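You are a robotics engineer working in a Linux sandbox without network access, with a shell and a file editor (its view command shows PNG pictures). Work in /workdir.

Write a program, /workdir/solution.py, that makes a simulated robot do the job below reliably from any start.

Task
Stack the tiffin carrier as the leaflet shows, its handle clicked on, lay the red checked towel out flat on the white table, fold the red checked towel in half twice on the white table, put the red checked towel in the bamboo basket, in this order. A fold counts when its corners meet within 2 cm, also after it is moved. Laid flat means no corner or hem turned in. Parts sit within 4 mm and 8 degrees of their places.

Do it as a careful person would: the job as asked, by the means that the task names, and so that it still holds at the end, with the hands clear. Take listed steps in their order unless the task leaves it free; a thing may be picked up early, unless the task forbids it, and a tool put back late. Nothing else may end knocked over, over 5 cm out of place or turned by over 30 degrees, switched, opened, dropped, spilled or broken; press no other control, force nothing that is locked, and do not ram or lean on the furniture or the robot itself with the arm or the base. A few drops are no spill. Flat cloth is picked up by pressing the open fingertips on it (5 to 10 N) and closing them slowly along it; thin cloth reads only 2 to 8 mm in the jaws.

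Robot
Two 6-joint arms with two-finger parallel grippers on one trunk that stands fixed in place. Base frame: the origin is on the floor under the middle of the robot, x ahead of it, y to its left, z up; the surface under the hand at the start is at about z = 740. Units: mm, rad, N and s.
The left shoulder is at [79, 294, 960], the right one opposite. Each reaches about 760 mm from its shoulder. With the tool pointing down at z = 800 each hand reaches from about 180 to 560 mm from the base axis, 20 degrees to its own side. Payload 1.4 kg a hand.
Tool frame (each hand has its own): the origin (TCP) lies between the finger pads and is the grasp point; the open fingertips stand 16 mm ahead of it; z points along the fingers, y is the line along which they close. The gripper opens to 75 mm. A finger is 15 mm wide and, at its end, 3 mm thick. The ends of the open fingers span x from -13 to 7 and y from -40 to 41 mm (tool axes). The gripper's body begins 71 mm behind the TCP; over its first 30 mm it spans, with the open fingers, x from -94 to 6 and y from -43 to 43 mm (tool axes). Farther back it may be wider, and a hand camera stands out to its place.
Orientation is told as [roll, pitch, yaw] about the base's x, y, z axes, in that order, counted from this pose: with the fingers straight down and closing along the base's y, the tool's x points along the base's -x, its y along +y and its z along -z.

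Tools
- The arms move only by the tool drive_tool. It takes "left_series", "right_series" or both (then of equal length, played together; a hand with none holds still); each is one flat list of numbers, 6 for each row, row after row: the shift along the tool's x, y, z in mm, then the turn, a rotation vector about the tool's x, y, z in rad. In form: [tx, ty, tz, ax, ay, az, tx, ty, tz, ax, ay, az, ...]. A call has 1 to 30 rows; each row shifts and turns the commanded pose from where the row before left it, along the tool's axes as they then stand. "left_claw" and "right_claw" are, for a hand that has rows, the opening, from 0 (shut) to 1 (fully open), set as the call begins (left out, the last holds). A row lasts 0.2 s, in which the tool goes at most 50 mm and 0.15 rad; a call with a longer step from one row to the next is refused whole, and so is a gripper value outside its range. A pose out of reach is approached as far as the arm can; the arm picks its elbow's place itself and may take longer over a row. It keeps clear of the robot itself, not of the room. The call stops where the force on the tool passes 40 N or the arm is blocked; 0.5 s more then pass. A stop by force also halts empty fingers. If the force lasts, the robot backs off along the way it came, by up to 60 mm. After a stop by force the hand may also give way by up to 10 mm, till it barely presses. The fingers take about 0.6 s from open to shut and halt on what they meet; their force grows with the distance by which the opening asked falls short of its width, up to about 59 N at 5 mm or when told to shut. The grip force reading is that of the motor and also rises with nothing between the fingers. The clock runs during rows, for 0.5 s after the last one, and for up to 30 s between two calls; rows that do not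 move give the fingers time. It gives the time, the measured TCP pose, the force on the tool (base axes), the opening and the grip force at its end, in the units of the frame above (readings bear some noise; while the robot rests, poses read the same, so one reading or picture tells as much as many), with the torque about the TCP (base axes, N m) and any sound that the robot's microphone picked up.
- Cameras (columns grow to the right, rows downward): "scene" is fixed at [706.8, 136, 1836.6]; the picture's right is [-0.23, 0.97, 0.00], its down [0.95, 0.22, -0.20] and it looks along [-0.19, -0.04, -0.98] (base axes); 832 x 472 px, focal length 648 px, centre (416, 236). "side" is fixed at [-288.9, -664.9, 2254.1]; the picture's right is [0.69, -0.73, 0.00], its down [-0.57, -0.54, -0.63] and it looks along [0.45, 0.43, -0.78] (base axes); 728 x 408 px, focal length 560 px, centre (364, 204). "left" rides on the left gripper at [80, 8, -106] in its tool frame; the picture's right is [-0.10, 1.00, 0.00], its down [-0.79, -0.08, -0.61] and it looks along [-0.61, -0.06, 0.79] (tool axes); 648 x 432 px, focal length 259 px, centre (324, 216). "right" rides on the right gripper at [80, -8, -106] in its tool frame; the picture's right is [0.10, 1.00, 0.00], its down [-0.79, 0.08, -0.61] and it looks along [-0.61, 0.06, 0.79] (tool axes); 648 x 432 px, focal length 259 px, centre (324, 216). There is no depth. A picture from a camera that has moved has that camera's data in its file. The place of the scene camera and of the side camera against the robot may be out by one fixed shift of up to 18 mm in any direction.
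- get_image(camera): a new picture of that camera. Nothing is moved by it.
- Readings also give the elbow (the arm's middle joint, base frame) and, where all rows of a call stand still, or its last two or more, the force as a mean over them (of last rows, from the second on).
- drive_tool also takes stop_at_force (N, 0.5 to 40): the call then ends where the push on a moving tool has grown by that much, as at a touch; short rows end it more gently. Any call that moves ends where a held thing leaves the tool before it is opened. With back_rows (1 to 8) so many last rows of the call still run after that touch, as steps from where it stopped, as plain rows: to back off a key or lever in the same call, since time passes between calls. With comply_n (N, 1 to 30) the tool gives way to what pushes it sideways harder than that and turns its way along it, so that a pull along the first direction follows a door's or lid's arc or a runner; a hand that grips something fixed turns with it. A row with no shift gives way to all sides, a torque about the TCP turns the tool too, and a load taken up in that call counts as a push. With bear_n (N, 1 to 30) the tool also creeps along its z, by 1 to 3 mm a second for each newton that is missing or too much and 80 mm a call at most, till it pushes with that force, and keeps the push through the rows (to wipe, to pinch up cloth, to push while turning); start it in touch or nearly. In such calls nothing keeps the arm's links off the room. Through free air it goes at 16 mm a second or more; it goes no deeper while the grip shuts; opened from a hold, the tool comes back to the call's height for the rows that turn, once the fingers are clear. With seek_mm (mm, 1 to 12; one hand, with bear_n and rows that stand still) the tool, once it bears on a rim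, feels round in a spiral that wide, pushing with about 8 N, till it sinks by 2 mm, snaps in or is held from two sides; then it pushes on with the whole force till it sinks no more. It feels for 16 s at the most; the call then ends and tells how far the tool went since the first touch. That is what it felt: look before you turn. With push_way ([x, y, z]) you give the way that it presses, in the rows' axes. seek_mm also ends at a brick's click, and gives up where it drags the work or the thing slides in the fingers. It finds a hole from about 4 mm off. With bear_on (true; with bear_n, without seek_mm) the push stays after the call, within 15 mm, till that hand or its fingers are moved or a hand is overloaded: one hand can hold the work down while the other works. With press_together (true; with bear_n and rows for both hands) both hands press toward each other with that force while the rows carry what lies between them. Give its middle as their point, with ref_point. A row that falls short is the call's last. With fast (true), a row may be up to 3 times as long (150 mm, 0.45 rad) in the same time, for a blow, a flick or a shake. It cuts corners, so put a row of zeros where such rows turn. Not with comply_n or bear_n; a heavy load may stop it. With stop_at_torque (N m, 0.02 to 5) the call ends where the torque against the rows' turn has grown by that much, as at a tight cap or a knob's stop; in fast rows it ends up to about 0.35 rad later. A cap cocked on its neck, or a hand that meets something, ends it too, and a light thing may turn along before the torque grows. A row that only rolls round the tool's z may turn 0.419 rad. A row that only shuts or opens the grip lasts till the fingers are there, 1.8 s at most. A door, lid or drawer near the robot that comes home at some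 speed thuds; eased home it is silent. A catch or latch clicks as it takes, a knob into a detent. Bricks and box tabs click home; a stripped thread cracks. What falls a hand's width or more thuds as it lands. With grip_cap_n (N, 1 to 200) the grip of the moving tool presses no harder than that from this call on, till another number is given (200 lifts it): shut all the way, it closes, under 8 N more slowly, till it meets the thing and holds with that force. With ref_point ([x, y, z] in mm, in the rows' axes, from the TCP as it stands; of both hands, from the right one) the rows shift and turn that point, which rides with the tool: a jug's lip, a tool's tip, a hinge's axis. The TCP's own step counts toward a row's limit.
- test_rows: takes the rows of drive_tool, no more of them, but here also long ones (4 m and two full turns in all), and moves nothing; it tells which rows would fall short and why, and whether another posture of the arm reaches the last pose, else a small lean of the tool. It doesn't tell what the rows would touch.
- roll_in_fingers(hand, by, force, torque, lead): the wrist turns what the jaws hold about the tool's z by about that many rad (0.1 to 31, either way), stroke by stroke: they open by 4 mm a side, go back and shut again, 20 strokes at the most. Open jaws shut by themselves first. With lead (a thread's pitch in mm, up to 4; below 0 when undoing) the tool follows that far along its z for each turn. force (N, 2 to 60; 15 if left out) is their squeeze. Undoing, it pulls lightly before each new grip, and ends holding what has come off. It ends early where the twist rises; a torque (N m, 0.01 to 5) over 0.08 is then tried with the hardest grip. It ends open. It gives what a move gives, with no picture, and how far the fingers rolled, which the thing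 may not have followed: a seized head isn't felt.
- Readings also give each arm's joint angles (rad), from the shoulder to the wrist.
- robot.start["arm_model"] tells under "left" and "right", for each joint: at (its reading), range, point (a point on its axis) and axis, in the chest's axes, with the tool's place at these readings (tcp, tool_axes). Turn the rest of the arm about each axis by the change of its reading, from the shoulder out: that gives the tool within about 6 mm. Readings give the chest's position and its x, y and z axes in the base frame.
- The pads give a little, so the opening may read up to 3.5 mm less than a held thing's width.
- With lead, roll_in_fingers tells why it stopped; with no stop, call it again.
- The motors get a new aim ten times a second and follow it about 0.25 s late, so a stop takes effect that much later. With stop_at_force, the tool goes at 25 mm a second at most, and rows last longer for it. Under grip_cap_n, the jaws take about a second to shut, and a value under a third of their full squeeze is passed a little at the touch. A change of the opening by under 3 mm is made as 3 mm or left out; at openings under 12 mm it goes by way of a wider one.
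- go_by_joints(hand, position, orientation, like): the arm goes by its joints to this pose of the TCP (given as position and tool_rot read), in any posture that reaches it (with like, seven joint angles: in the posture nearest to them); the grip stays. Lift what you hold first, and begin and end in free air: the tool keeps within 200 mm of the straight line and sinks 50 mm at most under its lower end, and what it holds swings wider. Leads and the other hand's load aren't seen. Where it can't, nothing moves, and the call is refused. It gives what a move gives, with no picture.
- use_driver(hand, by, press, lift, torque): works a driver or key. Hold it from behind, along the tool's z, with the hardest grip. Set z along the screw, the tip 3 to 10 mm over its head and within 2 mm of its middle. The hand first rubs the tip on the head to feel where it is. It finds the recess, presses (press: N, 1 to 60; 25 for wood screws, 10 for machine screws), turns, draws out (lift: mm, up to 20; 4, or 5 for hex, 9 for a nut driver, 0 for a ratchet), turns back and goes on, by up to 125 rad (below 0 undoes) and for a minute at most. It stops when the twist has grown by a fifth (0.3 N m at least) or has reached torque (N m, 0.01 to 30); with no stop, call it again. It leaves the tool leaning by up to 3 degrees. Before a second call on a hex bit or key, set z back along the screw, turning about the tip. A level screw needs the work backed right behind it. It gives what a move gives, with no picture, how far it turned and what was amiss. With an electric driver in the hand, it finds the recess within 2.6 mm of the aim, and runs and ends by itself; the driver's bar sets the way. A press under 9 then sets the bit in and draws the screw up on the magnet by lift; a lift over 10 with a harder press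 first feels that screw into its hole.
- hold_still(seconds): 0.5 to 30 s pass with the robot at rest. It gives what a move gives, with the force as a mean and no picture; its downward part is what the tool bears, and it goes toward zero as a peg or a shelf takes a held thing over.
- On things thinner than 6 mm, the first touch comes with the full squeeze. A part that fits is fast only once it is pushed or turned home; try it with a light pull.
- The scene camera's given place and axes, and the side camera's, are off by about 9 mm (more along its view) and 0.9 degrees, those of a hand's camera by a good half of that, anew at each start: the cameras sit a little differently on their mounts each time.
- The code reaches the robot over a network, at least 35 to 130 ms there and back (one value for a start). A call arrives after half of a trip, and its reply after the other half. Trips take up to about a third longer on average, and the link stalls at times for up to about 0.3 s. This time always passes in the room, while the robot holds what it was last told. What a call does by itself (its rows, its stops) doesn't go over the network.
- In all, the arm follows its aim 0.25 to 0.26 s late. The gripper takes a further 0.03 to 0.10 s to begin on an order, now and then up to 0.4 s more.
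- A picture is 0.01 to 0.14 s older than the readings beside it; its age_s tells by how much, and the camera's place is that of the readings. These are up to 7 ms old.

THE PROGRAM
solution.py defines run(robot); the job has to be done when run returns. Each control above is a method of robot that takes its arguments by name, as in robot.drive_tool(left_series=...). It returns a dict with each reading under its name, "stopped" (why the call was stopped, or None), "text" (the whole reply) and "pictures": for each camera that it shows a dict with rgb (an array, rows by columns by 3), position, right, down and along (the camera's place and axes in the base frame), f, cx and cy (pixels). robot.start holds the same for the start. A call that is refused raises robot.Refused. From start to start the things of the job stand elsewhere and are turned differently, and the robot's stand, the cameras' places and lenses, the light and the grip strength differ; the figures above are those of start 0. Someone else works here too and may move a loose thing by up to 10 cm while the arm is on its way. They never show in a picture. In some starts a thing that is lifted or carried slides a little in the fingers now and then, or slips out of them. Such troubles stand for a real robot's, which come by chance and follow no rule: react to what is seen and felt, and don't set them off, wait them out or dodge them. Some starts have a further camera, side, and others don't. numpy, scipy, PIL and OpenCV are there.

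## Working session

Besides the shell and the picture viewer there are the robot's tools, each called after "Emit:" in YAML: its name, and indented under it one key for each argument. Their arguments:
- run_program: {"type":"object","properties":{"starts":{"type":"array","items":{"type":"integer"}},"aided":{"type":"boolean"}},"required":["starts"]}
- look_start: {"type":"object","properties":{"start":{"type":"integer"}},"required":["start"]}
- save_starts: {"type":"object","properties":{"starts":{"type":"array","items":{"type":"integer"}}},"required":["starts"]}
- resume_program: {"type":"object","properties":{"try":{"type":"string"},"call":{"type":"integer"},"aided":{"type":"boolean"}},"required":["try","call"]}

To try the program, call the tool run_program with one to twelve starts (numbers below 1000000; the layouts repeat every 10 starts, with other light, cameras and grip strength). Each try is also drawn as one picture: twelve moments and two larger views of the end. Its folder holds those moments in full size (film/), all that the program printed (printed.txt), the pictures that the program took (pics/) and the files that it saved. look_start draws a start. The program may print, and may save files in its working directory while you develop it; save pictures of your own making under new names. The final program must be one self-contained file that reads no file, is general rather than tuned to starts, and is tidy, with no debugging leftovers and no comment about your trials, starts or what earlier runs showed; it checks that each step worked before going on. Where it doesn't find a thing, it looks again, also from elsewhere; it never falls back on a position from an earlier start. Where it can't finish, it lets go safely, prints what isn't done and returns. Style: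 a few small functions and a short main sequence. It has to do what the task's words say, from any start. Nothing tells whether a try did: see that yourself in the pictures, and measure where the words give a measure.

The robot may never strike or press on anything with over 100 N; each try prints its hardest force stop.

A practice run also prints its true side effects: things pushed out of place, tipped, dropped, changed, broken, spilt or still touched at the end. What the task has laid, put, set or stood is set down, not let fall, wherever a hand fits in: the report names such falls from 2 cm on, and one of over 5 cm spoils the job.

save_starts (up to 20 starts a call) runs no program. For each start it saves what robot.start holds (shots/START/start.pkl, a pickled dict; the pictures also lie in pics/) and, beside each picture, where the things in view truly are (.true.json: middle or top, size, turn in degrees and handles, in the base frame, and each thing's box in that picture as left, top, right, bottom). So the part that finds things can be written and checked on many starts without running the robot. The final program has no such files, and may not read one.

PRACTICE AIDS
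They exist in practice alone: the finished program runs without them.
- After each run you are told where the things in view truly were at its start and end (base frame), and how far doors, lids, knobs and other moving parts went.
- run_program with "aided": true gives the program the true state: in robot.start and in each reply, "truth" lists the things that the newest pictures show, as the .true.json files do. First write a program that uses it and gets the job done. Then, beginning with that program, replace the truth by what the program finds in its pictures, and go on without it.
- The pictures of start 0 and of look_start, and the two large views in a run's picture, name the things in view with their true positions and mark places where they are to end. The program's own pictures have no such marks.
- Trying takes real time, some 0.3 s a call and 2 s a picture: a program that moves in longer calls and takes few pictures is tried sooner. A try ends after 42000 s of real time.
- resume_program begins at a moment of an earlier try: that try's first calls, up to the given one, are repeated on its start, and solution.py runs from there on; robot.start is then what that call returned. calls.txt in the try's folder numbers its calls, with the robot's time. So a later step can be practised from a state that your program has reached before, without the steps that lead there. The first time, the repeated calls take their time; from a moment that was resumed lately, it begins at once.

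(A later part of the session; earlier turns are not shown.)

View /workdir/my/a.png

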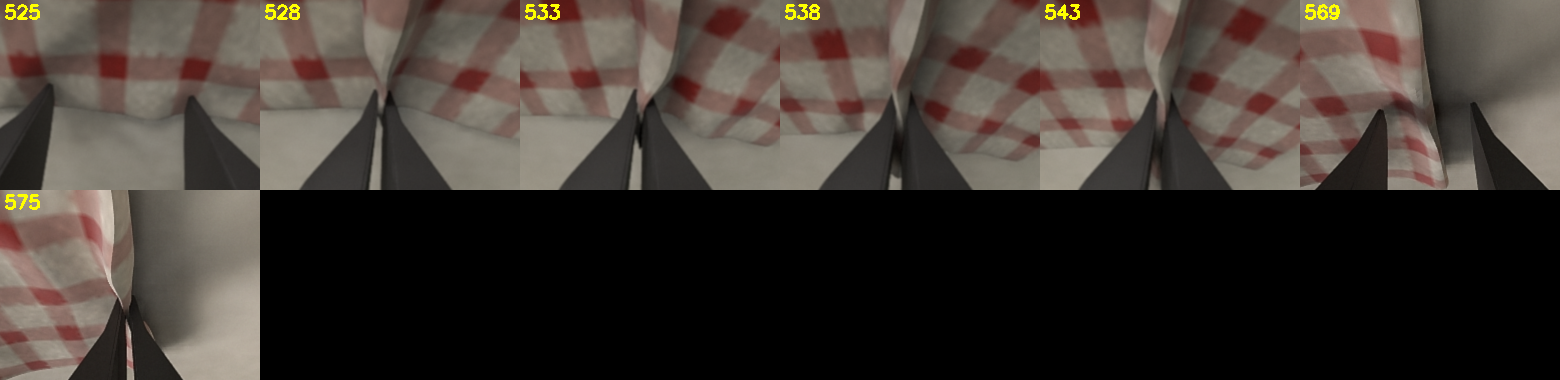

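```bash
cd /workdir; ls; ls src; wc -l src/*
```

```text
dev
my
pics
runs
shots
solution.py
src
start0
10_geometry.py
20_model.py
30_view.py
40_arm.py
50_parts.py
60_tiffin.py
70_cloth.py
80_towel.py
90_main.py
   90 src/10_geometry.py
  107 src/20_model.py
  242 src/30_view.py
  183 src/40_arm.py
  305 src/50_parts.py
  372 src/60_tiffin.py
  251 src/70_cloth.py
  270 src/80_towel.py
   69 src/90_main.py
 1889 total
```

```bash
cd /workdir; cat src/70_cloth.py
```

```text
# ---------------------------------------------------------------- seeing the towel

CELL = 1.5      # the size of a cell in maps of the table

# A place on the towel's outline, the inward normals of the one or two hems there, and how surely it is a flat corner.
Spot = collections.namedtuple("Spot", "place normals quality")

# A rectangle with its axes (ahead, to the left), how far the outline strays from it, and the outline's
# corners: near left, near right, far left, far right.
Box = collections.namedtuple("Box", "middle axes sizes stray corners")


def heading(angle):
    return np.array([np.cos(angle), np.sin(angle)])


def left_of(vector):
    return vector @ np.array([[0, 1], [-1, 0]])


def redness(view):
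    """How red each pixel is; wood and bamboo do not count."""
    red, green, blue = np.moveaxis(np.log(cv2.GaussianBlur(view.rgb, (0, 0), 0.9) + 0.05), -1, 0)
    return red - green - 1.5 * np.maximum(green - blue - 0.1, 0)


def table_map(views, layer, points):
    """A layer of several pictures laid out over the table, each cell from the nearest camera that sees it."""
    weights = np.array([view.sees(points) / norm(points - view.eye, axis=-1) for view in views])
    values = np.array([view.sample(layer(view), points) for view in views])
    seen = weights.max(0) > 0
    return np.take_along_axis(values, weights.argmax(0)[None], 0)[0] * seen, seen


class Outline:
    """The towel's outline on the table as some views show it; its points run anticlockwise, 2 mm apart."""

    def __init__(self, views, height=2.0):
        self.origin = np.array([180.0, np.clip(views[0].eye[1], -100, 300) - 500])
        cells = grid(np.arange(0, 620, CELL), np.arange(0, 1000, CELL), TABLE + height) + np.r_[self.origin, 0]
        red, seen = table_map(views, redness, cells)
        self.red = cv2.morphologyEx(np.maximum(red, 0), cv2.MORPH_TOPHAT, disk(35))
        _, labels = cv2.connectedComponents((self.red > 0.05).astype(np.uint8))
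        mask = np.isin(labels, labels[cv2.erode(self.red, disk(5)) > 0.14]).astype(np.uint8)
        contours = cv2.findContours(cv2.morphologyEx(mask, cv2.MORPH_CLOSE, disk(31)), cv2.RETR_EXTERNAL, cv2.CHAIN_APPROX_NONE)[0]
        if max(map(cv2.contourArea, contours), default=0) < 1000:
            raise Trouble("the towel is not in sight")
        points = gaussian_filter1d(max(contours, key=cv2.contourArea)[:, 0, ::-1] * CELL + self.origin, 1, axis=0, mode="wrap")
        lengths = np.cumsum(norm(points - np.roll(points, 1, 0), axis=1))
        self.points = points[np.searchsorted(lengths, np.arange(0, lengths[-1], 2))]
        self.cut_off = self.at(cv2.erode(seen.astype(np.float32), disk(25)), self.points) < 0.5

    def at(self, layer, places):
        return map_coordinates(layer, np.moveaxis((places - self.origin) / CELL, -1, 0), order=1)

    def stretch(self, first, last):
        return self.points[np.arange(first, last) % len(self.points)]

    def corner(self, index):
        """The corner that the outline makes at a point. A true one is square, has a red hem on both legs, and checks in line with them."""
        legs = self.stretch(index - 22, index - 2), self.stretch(index + 3, index + 23)
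        normals = np.array([left_of(unit(leg[10:].mean(0) - leg[:10].mean(0))) for leg in legs])
        inward = bearing(normals.sum(0))
        square = np.array([heading(inward - np.pi / 4), heading(inward + np.pi / 4)])
        if abs(normals[0] @ normals[1]) > 0.4:
            return Spot(self.points[index], square, 0.0)
        place = np.linalg.solve(normals, [leg.mean(0) @ normal + 1 for leg, normal in zip(legs, normals)])
        hem = min(np.percentile(np.max([self.at(self.red, leg + d * normal) for d in (0, 1.5, 3)], 0), 15) for leg, normal in zip(legs, normals))
        checks = np.sqrt(self.at(self.red, place + grid(np.arange(4, 46, 2), np.arange(4, 46, 2), 0)[..., :2] @ inv(normals).T) + 0.1)
        stray = checks - checks.mean(0) - checks.mean(1)[:, None] + checks.mean()
        return Spot(place, square, min(hem / 0.05, 1) * max(1 - 2 * stray.var() / checks.var(), 0.05))

    def corners(self):
        """All sharp places of the outline, the best first."""
        before, after = (unit(np.roll(self.points, by, 0) - self.points) for by in (18, -18))
        sharpness = np.where((left_of(after) * before).sum(1) > 0, (before * after).sum(1), -1)
        peaks = (sharpness == maximum_filter1d(sharpness, 31, mode="wrap")) & (sharpness > -0.6) & ~self.cut_off
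        return sorted(map(self.corner, np.flatnonzero(peaks)), key=lambda spot: -spot.quality)

    def index(self, place):
        return norm(self.points - place, axis=1).argmin()

    def box(self):
        """The rectangle that the outline runs along."""
        ways = bearing((np.roll(self.points, -8, 0) - np.roll(self.points, 8, 0)).T)
        yaw = np.angle(np.exp(4j * ways).sum()) / 4
        axes = np.array([heading(yaw), left_of(heading(yaw))])
        local, sides = self.points @ axes.T, np.round((ways - yaw) / (np.pi / 2)) % 4
        low, high = np.array([[np.median(local[sides == side, axis]) for axis, side in enumerate(pair)] for pair in ((3, 0), (1, 2))])
        middle, sizes = (low + high) / 2, high - low
        corners = [self.corner((local @ way).argmax()) for way in ((-1, 1), (-1, -1), (1, 1), (1, -1))]
        return Box(middle @ axes, axes, sizes, abs((abs(local - middle) - sizes / 2).max(1)).max(), corners)


def look_at(scene, arm, place, distance=340):
    """A view from above that has a place in the middle of what the fingers leave free."""
    sight = shift(-arm.mount[:3, 3] - distance * np.array([-0.27, 0, 0.96]))
    poses = [arm.leaning(np.r_[place, TABLE], lean) @ sight for lean in np.arange(-0.25, 0.9, 0.05)]
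    travel(arm, next(filter(arm.comfortable, poses), poses[-1]), scene.around(arm), claw=0)
    return arm.look()


def see_towel(scene, arm, place, looks=6, distance=340, height=2.0):
    """Look down at a place, and then wherever the towel goes on beyond what has been seen."""
    views = []
    for _ in range(looks):
        views.append(look_at(scene, arm, place, distance))
        outline = Outline(views, height)
        unseen = outline.points[outline.cut_off]
        if not len(unseen):
            break
        place = unseen[norm(unseen - unseen.mean(0), axis=1).argmin()]
    note('towel' if distance > 300 else 'close', ','.join(str(view.n) for view in views), *[(spot.place, spot.quality) for spot in outline.corners()])
    return outline


# ---------------------------------------------------------------- handling cloth

WIDE_PINCH, SMALL_PINCH = 46.0, 29.0


def fingertips(arm):
    return apply(arm.pose, TIP)[:2]


def touching(place, height, yaw, lean):
    """The pose with both fingertips at a height over the table, closing across the direction `yaw`."""
    return standing(place, yaw, TABLE + height) @ turn("y", -lean) @ DOWN @ shift(-TIP)


def pinching(scene, arm, spot, width=WIDE_PINCH, ridge=None):
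    """The best pose with both open fingertips on the cloth at a spot, or None. The camera faces the other hand."""
    away, obstacles = bearing(spot.place - arm.base[:2]), scene.obstacles()
    wanted = wrapped(bearing(left_of(spot.normals.sum(0)) if ridge is None else ridge) + arm.side, np.pi) - arm.side
    options = itertools.product(np.arange(-2.4, 2.41, 0.1), np.arange(0, 0.81, 0.08))
    for off, lean in sorted(options, key=lambda option: abs(option[0]) + option[1] / 3):
        depths = (width - 26) / 4 + width / 2 * np.maximum(abs(spot.normals @ left_of(heading(wanted + off))), 0.45)
        pose = touching(spot.place + depths @ spot.normals, 3, wanted + off, lean)
        if abs(wanted + off - away) < 2 and arm.comfortable(pose) and arm.clearance(pose, obstacles) > 16:
            return pose
    return None


def look_closer(scene, arm, spot):
    """The spot as the hand's own camera sees it from nearby."""
    outline = see_towel(scene, arm, spot.place + 15 * spot.normals.sum(0), looks=1, distance=240)
    for corner in outline.corners():
        if min(corner.quality, spot.quality) > 0.4 and norm(corner.place - spot.place) < 40:
            return corner
    place = outline.points[outline.index(spot.place - 20 * spot.normals.sum(0) * (len(spot.normals) - 1))]
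    if norm(place - spot.place) > 45:
        raise Trouble("the towel is not where it was")
    return spot._replace(place=place)


def gather(scene, arm, pose, width, force=6.0, firm_side=0):
    """Press the open fingertips on the cloth just under a pose and close them along it.

    With `firm_side`, the finger on that side of the tool stays where it is and the other one comes to it.
    """
    travel(arm, arm.eased(raised(pose, 47)), scene.around(arm), claw=width)
    arm.move(raised(pose, 11), pace=20, within=4)
    arm.move(pose, pace=5, within=2)
    step = arm.winding(arm.angles, force / 4)
    arm.rig.play({arm: [step] * 4})
    arm.look()  # DEBUG
    scene.holding.append(arm)
    for opening in np.linspace(width, 0, 5 if firm_side else 2)[1:]:
        arm.rig.play({arm: [np.array([0, firm_side * width / 8, 0, 0, 0, 0])]}, opening)
    arm.rig.play({arm: [-step] * 4})
    note('gather', arm.name, pose, width, arm.opening, arm.look().n)


def pinch(scene, arm, spot, width=WIDE_PINCH, ridge=None):
    """Take hold of the towel at a spot of its outline."""
    for wider in (0, 5, 11, 18):
        spot = look_closer(scene, arm, spot)
        pose = pinching(scene, arm, spot, width + wider, ridge)
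        if pose is None:
            raise Trouble(f"the towel is out of the {arm.name} hand's reach")
        gather(scene, arm, pose, width + wider)
        if arm.opening > 0.6:
            return
        let_lie(scene, [arm])
    raise Trouble("the fingers do not catch the towel")


def carrying(arm, place, height, yaw=0.0):
    """A pose with the fingertips at a height over a place."""
    return arm.easy(np.r_[place, TABLE + height], np.clip(yaw - bearing(place - arm.base[:2]), -1.8, 1.8)) @ shift(-TIP)


def lifted(scene, height):
    return {arm: carrying(arm, fingertips(arm), height, arm.angles[[0, 5]].sum()) for arm in scene.holding}


def abreast(scene, span, yaw, depth, height):
    """Both hands side by side at a depth on the table."""
    middle = min(0, 145 - span / 2)
    return {arm: carrying(arm, scene.spot(depth, middle + arm.side * span / 2), height, -arm.side * yaw) for arm in scene.rig.arms}


def carry(scene, stations, pace=25.0, still=0):
    """Lead the hands that hold the towel, in step, through stations that each give a pose for every hand."""
    paths = {arm: [arm.pose] for arm in stations[0]}
    for station in stations:
        count = max(len(arm.line(paths[arm][-1], pose, pace)) for arm, pose in station.items())
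        for arm, pose in station.items():
            paths[arm] += map(arm.eased, arm.line(paths[arm][-1], pose, pace, count))
    for arm, path in paths.items():
        if not is_free(arm, path[1:], scene.obstacles(), 2):
            raise Trouble(f"the {arm.name} hand finds no free way")
    scene.rig.drive({arm: path[1:] for arm, path in paths.items()}, still=still)
    if min(arm.opening for arm in paths) < 0.4:
        raise Trouble("the towel has slipped out")


def lay_over_edge(scene, station, hang, depth, height):
    """Lower the hanging towel before the table's near edge and draw it onto the table; the edge combs it straight.

    `station` gives the hands' poses for a depth on the table and a height.
    """
    before = max(-30 - hang / 12, 190 - scene.edge[0, 3])
    carry(scene, [station(before, hang)], still=2)
    way = (before, hang / 2), (0.2 * depth, 0.3 * hang), (depth - 55, height + 14), (depth, height)
    carry(scene, [station(*place) for place in way], pace=12 + hang / 40)


def let_lie(scene, arms, smooth=0.0):
    """Open the hands and lift them off the cloth; first they go on by `smooth`, to lay over what they held."""
    scene.rig.drive({arm: [] for arm in arms}, 20, 1)
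    scene.holding = [arm for arm in scene.holding if arm not in arms]
    paths = {}
    for arm in arms:
        onward = unit(arm.pose[:2, 1]) * np.sign(arm.pose[0, 1])
        end = arm.eased(shift(smooth * onward, 0) @ arm.pose)
        paths[arm] = arm.line(arm.pose, end, count=4) * bool(smooth) + arm.line(end, arm.eased(raised(end, 60)), count=4)
    scene.rig.drive(paths)


def stroke(scene, arm, start, end):
    """Pass the shut fingers just above the cloth, so that what stands up is laid over."""
    park(scene.rig.other(arm))
    way = [carrying(arm, place, 7, -0.6 * arm.side) for place in np.linspace(start, end, 8)]
    way = list(itertools.takewhile(lambda pose: arm.clearance(pose, scene.around(arm)) > 13, way))
    if way:
        travel(arm, arm.eased(raised(way[0], 45)), scene.around(arm), claw=0)
        arm.move(way[0], pace=12, within=2.5)
        arm.run(arm.through([*way, arm.eased(raised(way[-1], 45))], 15))
```

```bash
cd /workdir; cat src/80_towel.py; cat src/90_main.py
```

```text
# ---------------------------------------------------------------- laying the towel flat

TRUE_CORNER = 0.5       # the least quality of a corner that is trusted


def find_towel(scene):
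    """Search the free part of the table with the right hand's camera."""
    park(scene.rig.left)
    for depth, aside in ((170, -60), (170, -300), (330, -150), (20, -150), (300, 120)):
        try:
            return see_towel(scene, scene.rig.right, scene.spot(depth, aside))
        except Trouble:
            continue
    raise Trouble("the towel is not in sight")


def trail(scene):
    """Let the towel hang from the right hand and lay it out behind the hand; its lowest corners come to lie in the open."""
    arm = scene.rig.right

    def station(depth, height):
        return {arm: carrying(arm, scene.spot(depth, 100 - 1.25 * max(depth, 0)), height, 0.7)}

    carry(scene, [lifted(scene, 130), station(130, 370)])
    lay_over_edge(scene, station, 480, 335, 8)


def spread(scene):
    """Lift the towel with both hands, part them until it holds them back, and lay it on the table."""
    left, right = arms = scene.rig.arms

    def span():
        return norm(fingertips(left) - fingertips(right))

    def part(by):
        carry(scene, [{arm: shift(0, arm.side * by / 2, 0) @ arm.pose for arm in arms}], pace=8)
        return by

    carry(scene, [lifted(scene, 100), abreast(scene, max(span(), 230), 1.0, 150, 350)], still=2)
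    asked = span()
    while asked < min(span() + 35, 480):
        asked += part(24)
    taut = span() - 12
    note('span', taut)
    part(taut - asked)
    lay_over_edge(scene, functools.partial(abreast, scene, taut, 0.8), min(345, 690 - taut), np.clip(taut + 50, 315, 335), 6)


def within_reach(scene, arm, spots):
    spot = next((spot for spot in spots if pinching(scene, arm, spot) is not None), None)
    if spot is None:
        raise Trouble(f"the {arm.name} hand finds no place to take the towel")
    return spot


def hem_spots(outline, index):
    """Places on the two hems that leave a corner, as far from it as they lie straight; the farthest first."""
    for steps in (55, 45, 35, 28):
        for first, last, at in ((index, index + steps + 14, index + steps), (index - steps - 14, index, index - steps)):
            leg = outline.stretch(first, last)
            normal = left_of(unit(leg[-1] - leg[0]))
            if np.ptp(leg @ normal) < 9 or steps == 28:
                yield Spot(outline.stretch(at, at + 1)[0], normal[None], 0.0)


def take_next_corner(scene):
    """With a corner in the right hand and the towel trailed out, take a neighbouring corner in the left.

    If none shows, the towel is hung between the held corner and a far hem; a neighbouring corner then hangs lowest.
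    """
    left, right = scene.rig.arms
    outline = see_towel(scene, left, scene.spot(120, -30), looks=1)
    distances = norm(outline.points - fingertips(right), axis=1)
    spots = [spot for spot in outline.corners() if spot.quality > TRUE_CORNER and pinching(scene, left, spot) is not None
             and 0.5 < norm(spot.place - fingertips(right)) / distances.max() < 0.8]
    if not spots:
        pinch(scene, left, within_reach(scene, left, hem_spots(outline, distances.argmax())))
        spread(scene)
        let_lie(scene, [left])
        spots = sorted(see_towel(scene, left, scene.spot(100, -40), looks=1).corners(), key=lambda spot: spot.place[0])[:1]
    pinch(scene, left, within_reach(scene, left, spots))


def hem_ends(scene, outline):
    """The best two ends of a long straight hem that the hands can take, the left one first; None if there are none."""
    pairs = []
    for start, end in itertools.permutations(outline.corners(), 2):
        first, last = outline.index(start.place), outline.index(end.place)
        hem, way = outline.stretch(first, first + (last - first) % len(outline.points) + 1), end.place - start.place
        if max(start.quality, end.quality) > TRUE_CORNER and 225 < norm(way) < 380 and abs((hem - start.place) @ left_of(unit(way))).max() < 28:
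            pairs.append((start.quality + end.quality - 0.3 * unit(way)[1], (start, end) if way[1] < 0 else (end, start)))
    return next((pair for _, pair in sorted(pairs, key=lambda item: -item[0])
                 if all(pinching(scene, arm, spot) is not None for arm, spot in zip(scene.rig.arms, pair))), None)


def take_hem(scene, ends):
    """Take both ends of a hem. The first hand yields a little, so that there is cloth for the second to gather."""
    left, right = scene.rig.arms
    widths = [SMALL_PINCH if spot.quality > TRUE_CORNER else WIDE_PINCH for spot in ends]
    pinch(scene, right, ends[1], widths[1])
    carry(scene, [{right: right.eased(shift(25 * unit(ends[0].place - ends[1].place), 20) @ right.pose)}], pace=12)
    pinch(scene, left, ends[0], widths[0])


def open_out(scene, outline):
    """One move toward a flat towel: spread it by two neighbouring corners, or else bring a corner into the open."""
    right, ends = scene.rig.right, hem_ends(scene, outline)
    if ends:
        take_hem(scene, ends)
    else:
        spot = within_reach(scene, right, outline.corners())
        pinch(scene, right, spot)
        trail(scene)
        if spot.quality < TRUE_CORNER:
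            return let_lie(scene, [right])
        take_next_corner(scene)
    spread(scene)
    return let_lie(scene, scene.rig.arms, 38)


def is_square(box, within):
    note('box', box.middle, box.sizes, box.stray, [spot.quality for spot in box.corners])
    return box.sizes.min() > 240 and np.ptp(box.sizes) < within and box.stray < within


def lay_flat(scene):
    """Work on the towel until it lies flat before the robot, with all four corners in the open."""
    for _ in range(7):
        outline = find_towel(scene)
        keep_state(scene)  # DEBUG
        box = outline.box()
        if is_square(box, 30) and min(spot.quality for spot in box.corners[2:]) < TRUE_CORNER < min(spot.quality for spot in box.corners[:2]):
            for arm, spot in zip(scene.rig.arms, box.corners[2:]):
                if spot.quality < TRUE_CORNER:
                    stroke(scene, arm, *box.middle + np.outer([0.62, 1.02], box.sizes * [0.5, 0.5 * arm.side] @ box.axes))
            outline = find_towel(scene)
        scene.towel = outline.box()
        if is_square(scene.towel, 18) and min(spot.quality for spot in scene.towel.corners) > TRUE_CORNER:
            return
        open_out(scene, outline)
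    raise Trouble("the towel does not lie flat")


# ---------------------------------------------------------------- folding the towel

def check_fold(scene, arm, place, sizes, height):
    """Look whether the folded towel is a clean rectangle of the sizes that it has when its corners meet."""
    box = see_towel(scene, arm, place, height=height).box()
    note('FOLD', box.middle, box.sizes, sizes, box.stray, [spot.quality for spot in box.corners])
    scene.towel = box
    keep_state(scene)  # DEBUG
    if (box.sizes - sizes).max() > 25 or (sizes - box.sizes).max() > 30 or box.stray > 30:
        raise Trouble("the towel's corners do not meet")


def fold_once(scene):
    """Lift the towel by the middles of its side hems, so that it hangs in half, and lay it down."""
    left, right = scene.rig.arms
    flat = scene.towel
    for arm, corners in ((right, flat.corners[1::2]), (left, flat.corners[::2])):
        near, far = (look_closer(scene, arm, spot).place for spot in corners)
        inward = -arm.side * left_of(unit(far - near))
        pinch(scene, arm, Spot((near + far) / 2, inward[None], 0.0), 44, inward)
    station = functools.partial(abreast, scene, norm(fingertips(left) - fingertips(right)), 1.3)
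    carry(scene, [lifted(scene, 60), station(170, flat.sizes[0] / 2 + 23)])
    lay_over_edge(scene, station, flat.sizes[0] / 2 + 23, flat.sizes[0] / 2 + 13, 8)
    let_lie(scene, scene.rig.arms)
    park(left)
    check_fold(scene, right, scene.spot(115, 0), flat.sizes / [2, 1], 4)


def raise_ridge(scene, arm, strip):
    """Raise a ridge across the middle of the strip, and hold it at its own middle.

    Only next to the crease does the lower layer come up too; from there the fingers work their way along the ridge.
    """
    def at(ahead, height):
        return touching(strip.middle + ahead * strip.axes[0], height, bearing(strip.axes[0]), 0.25)

    places = np.linspace(strip.sizes[0] / 2 - 20, 3, 4)
    gather(scene, arm, at(places[0], 5), 72, 6.8)
    for here, there in zip(places, places[1:]):
        arm.move(at(here, 30), pace=10)
        arm.grip(16, 1)
        arm.run(arm.through([arm.pose, at(here, 14), at(there, 10)], 10))
        arm.settle(at(there, 10), 3)
        arm.grip(0, 1)
        note('walk', arm.opening, arm.look().n)
    if arm.opening < 2.8:
        raise Trouble("the fingers have not caught both layers of the towel")


def fold_again(scene):
    """Lift the strip by a ridge across its middle, so that it hangs in half, and lay it down."""
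    left, right = scene.rig.arms
    strip = scene.towel
    hang = strip.sizes[1] / 2 + 13
    raise_ridge(scene, right, strip)
    carry(scene, [lifted(scene, 90), lifted(scene, hang)], still=1)
    lay_over_edge(scene, lambda depth, height: {right: carrying(right, scene.spot(depth, 30), height, np.pi / 2)}, hang, hang - 5, 12)
    let_lie(scene, [right])
    park(right)
    check_fold(scene, left, scene.spot(110, 30), strip.sizes / [1, 2], 8)


# ---------------------------------------------------------------- the basket

BASKET_SIZE, BASKET_HEIGHT = 225.0, 35.0


def basket_in(view):
    """The basket's pose, or None: a square of tan with the bare table around it."""
    points = grid(np.arange(100, 860, 2.0), np.arange(150, 900, 2.0), TABLE + BASKET_HEIGHT)
    red, green, blue = np.moveaxis(np.log(view.sample(view.rgb, points) + 0.05), -1, 0)
    towel = cv2.dilate((view.sample(redness(view), points) > 0.25).astype(np.uint8), disk(25))
    tan = np.where((green - blue > 0.16) & (red > green), 1, -1) * view.sees(points) * (towel == 0)
    x, y = 2.0 * np.mgrid[-90:91, -90:91]
    found = []
    for yaw in np.arange(-np.pi / 4, np.pi / 4, 0.02):
        beyond = np.maximum(abs(x * np.cos(yaw) + y * np.sin(yaw)), abs(y * np.cos(yaw) - x * np.sin(yaw))) - BASKET_SIZE / 2
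        border = -np.sign(beyond) * (abs(beyond) < 12)
        _, score, _, (column, row) = cv2.minMaxLoc(cv2.filter2D(tan.astype(np.float32), -1, border / abs(border).sum()))
        found.append((score, standing(points[row, column], yaw)))
    score, pose = max(found, key=lambda item: item[0])
    note('basket', score, pose)
    return pose if score > 0.3 else None


def find_basket(scene):
    for place in ((450, 550), (330, 650), (600, 450)):
        basket = basket_in(look_at(scene, scene.rig.left, np.array(place), 420))
        if basket is not None:
            return basket
    raise Trouble("the basket is not in sight")


def take_by_crease(scene, arm):
    packet = scene.towel
    ahead = packet.axes[0]
    pose = pinching(scene, arm, Spot(packet.middle + (packet.sizes[0] / 2 + 23) * ahead, -ahead[None], 0.0))
    if pose is None:
        raise Trouble("the folded towel is out of reach")
    gather(scene, arm, raised(pose, 4), WIDE_PINCH, firm_side=-np.sign(pose[:2, 1] @ ahead))
    if arm.opening < 2:
        raise Trouble("the fingers have not caught the folded towel")


def put_in_basket(scene):
    """Carry the folded towel by its crease, high over the carrier, and draw it in over the basket's near wall."""
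    arm, packet, basket = scene.rig.left, scene.towel, find_basket(scene)

    def station(ahead, height):
        return {arm: carrying(arm, apply(basket, [ahead, 0, 0])[:2], height, bearing(basket[:2, 0]) + np.pi / 2)}

    take_by_crease(scene, arm)
    carry(scene, [lifted(scene, 90), lifted(scene, 200)], still=1)
    turning = [{arm: carrying(arm, scene.spot(50, 110), height, yaw)} for height, yaw in ((210, -1.6), (210, -0.6), (210, 0.7), (400, 0.8))]
    carry(scene, turning + [station(-90, 400), station(-90, 280)], still=2)
    seen = basket_in(arm.look())
    if seen is None:
        raise Trouble("the basket is not where it was")
    basket = seen
    carry(scene, [station(-150, 260)], still=2)
    carry(scene, [station(*place) for place in ((-150, 150), (-80, 130), (-20, 80), (30, 40), (62, 17))], pace=15)
    let_lie(scene, [arm], 15)
    check_fold(scene, arm, basket[:2, 3], packet.sizes, 12)
    if norm(scene.towel.middle - basket[:2, 3]) > 40:
        raise Trouble("the towel does not lie in the basket")


# ---------------------------------------------------------------- the job

def let_go(scene, arm):
    """Put back what the hand holds, open it and lift it clear."""
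    part = arm.held
    try:
        if part and arm.opening > 0.8 and (arm.pose @ inv(arm.hold))[2, 3] > part.pose[2, 3] + 5:
            if in_frame(scene, arm.pose @ inv(arm.hold)):
                rise(arm, ROD_HEIGHT + 10 + arm.hold[2, 3] - part.body[:, 2].min())
            travel(arm, raised(part.pose, 60) @ arm.hold, scene.obstacles(part))
            set_down(arm, part.pose)
    except Trouble:
        lowest = apply(arm.pose @ inv(arm.hold), part.body)[:, 2].min()
        arm.move(raised(arm.pose, TABLE - lowest), pace=10, stop_at_force=16)
    if arm.held or arm.opening < 10:
        release(arm, np.zeros(3))
    rise(arm, 240)


def put_towel_down(scene):
    """Lay the towel back on the table if a hand still holds it, and open the hands."""
    arms = [arm for arm in scene.holding if arm.opening > 0.4 and arm.pose[2, 3] > TABLE + 60]
    try:
        if arms:
            for height in (400 if max(fingertips(arm)[1] for arm in arms) > scene.frame[1, 3] - 100 else 250, 20):
                carry(scene, [{arm: carrying(arm, scene.spot(280 - height / 2, 90 * arm.side), height) for arm in arms}])
    except Trouble:
        pass
    if scene.holding:
        let_lie(scene, scene.holding)


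def persist(scene, steps, reset, tries):
    """Do some steps in their order; after a mishap, let go and begin them again."""
    for remaining in reversed(range(tries)):
        try:
            for step in steps:
                note('STEP', step.__name__)
                step(scene)
                scene.done.add(step)
            return
        except (Trouble, scene.rig.robot.Refused) as trouble:
            note('TROUBLE', trouble, [f.name for f in _tb.extract_tb(trouble.__traceback__)][1:])
            scene.done -= set(steps)
            put_towel_down(scene)
            for arm in scene.rig.arms:
                let_go(scene, arm)
            if not remaining:
                raise
            reset(scene)


JOB = {stack_carrier: "stacking the tiffin carrier", lay_flat: "laying the towel flat", fold_once: "the first fold",
       fold_again: "the second fold", put_in_basket: "putting the towel in the basket"}


def run(robot):
    scene = Scene(Rig(robot))
    try:
        survey(scene)
        persist(scene, [stack_carrier], survey, tries=6)
        keep_state(scene)  # DEBUG
        persist(scene, [lay_flat, fold_once, fold_again, put_in_basket], lambda scene: None, tries=1)
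        for arm in scene.rig.arms:
            park(arm)
    except (Trouble, robot.Refused) as trouble:
        print(f"Stopped: {trouble}. Not done:", ", ".join(name for step, name in JOB.items() if step not in scene.done))
```

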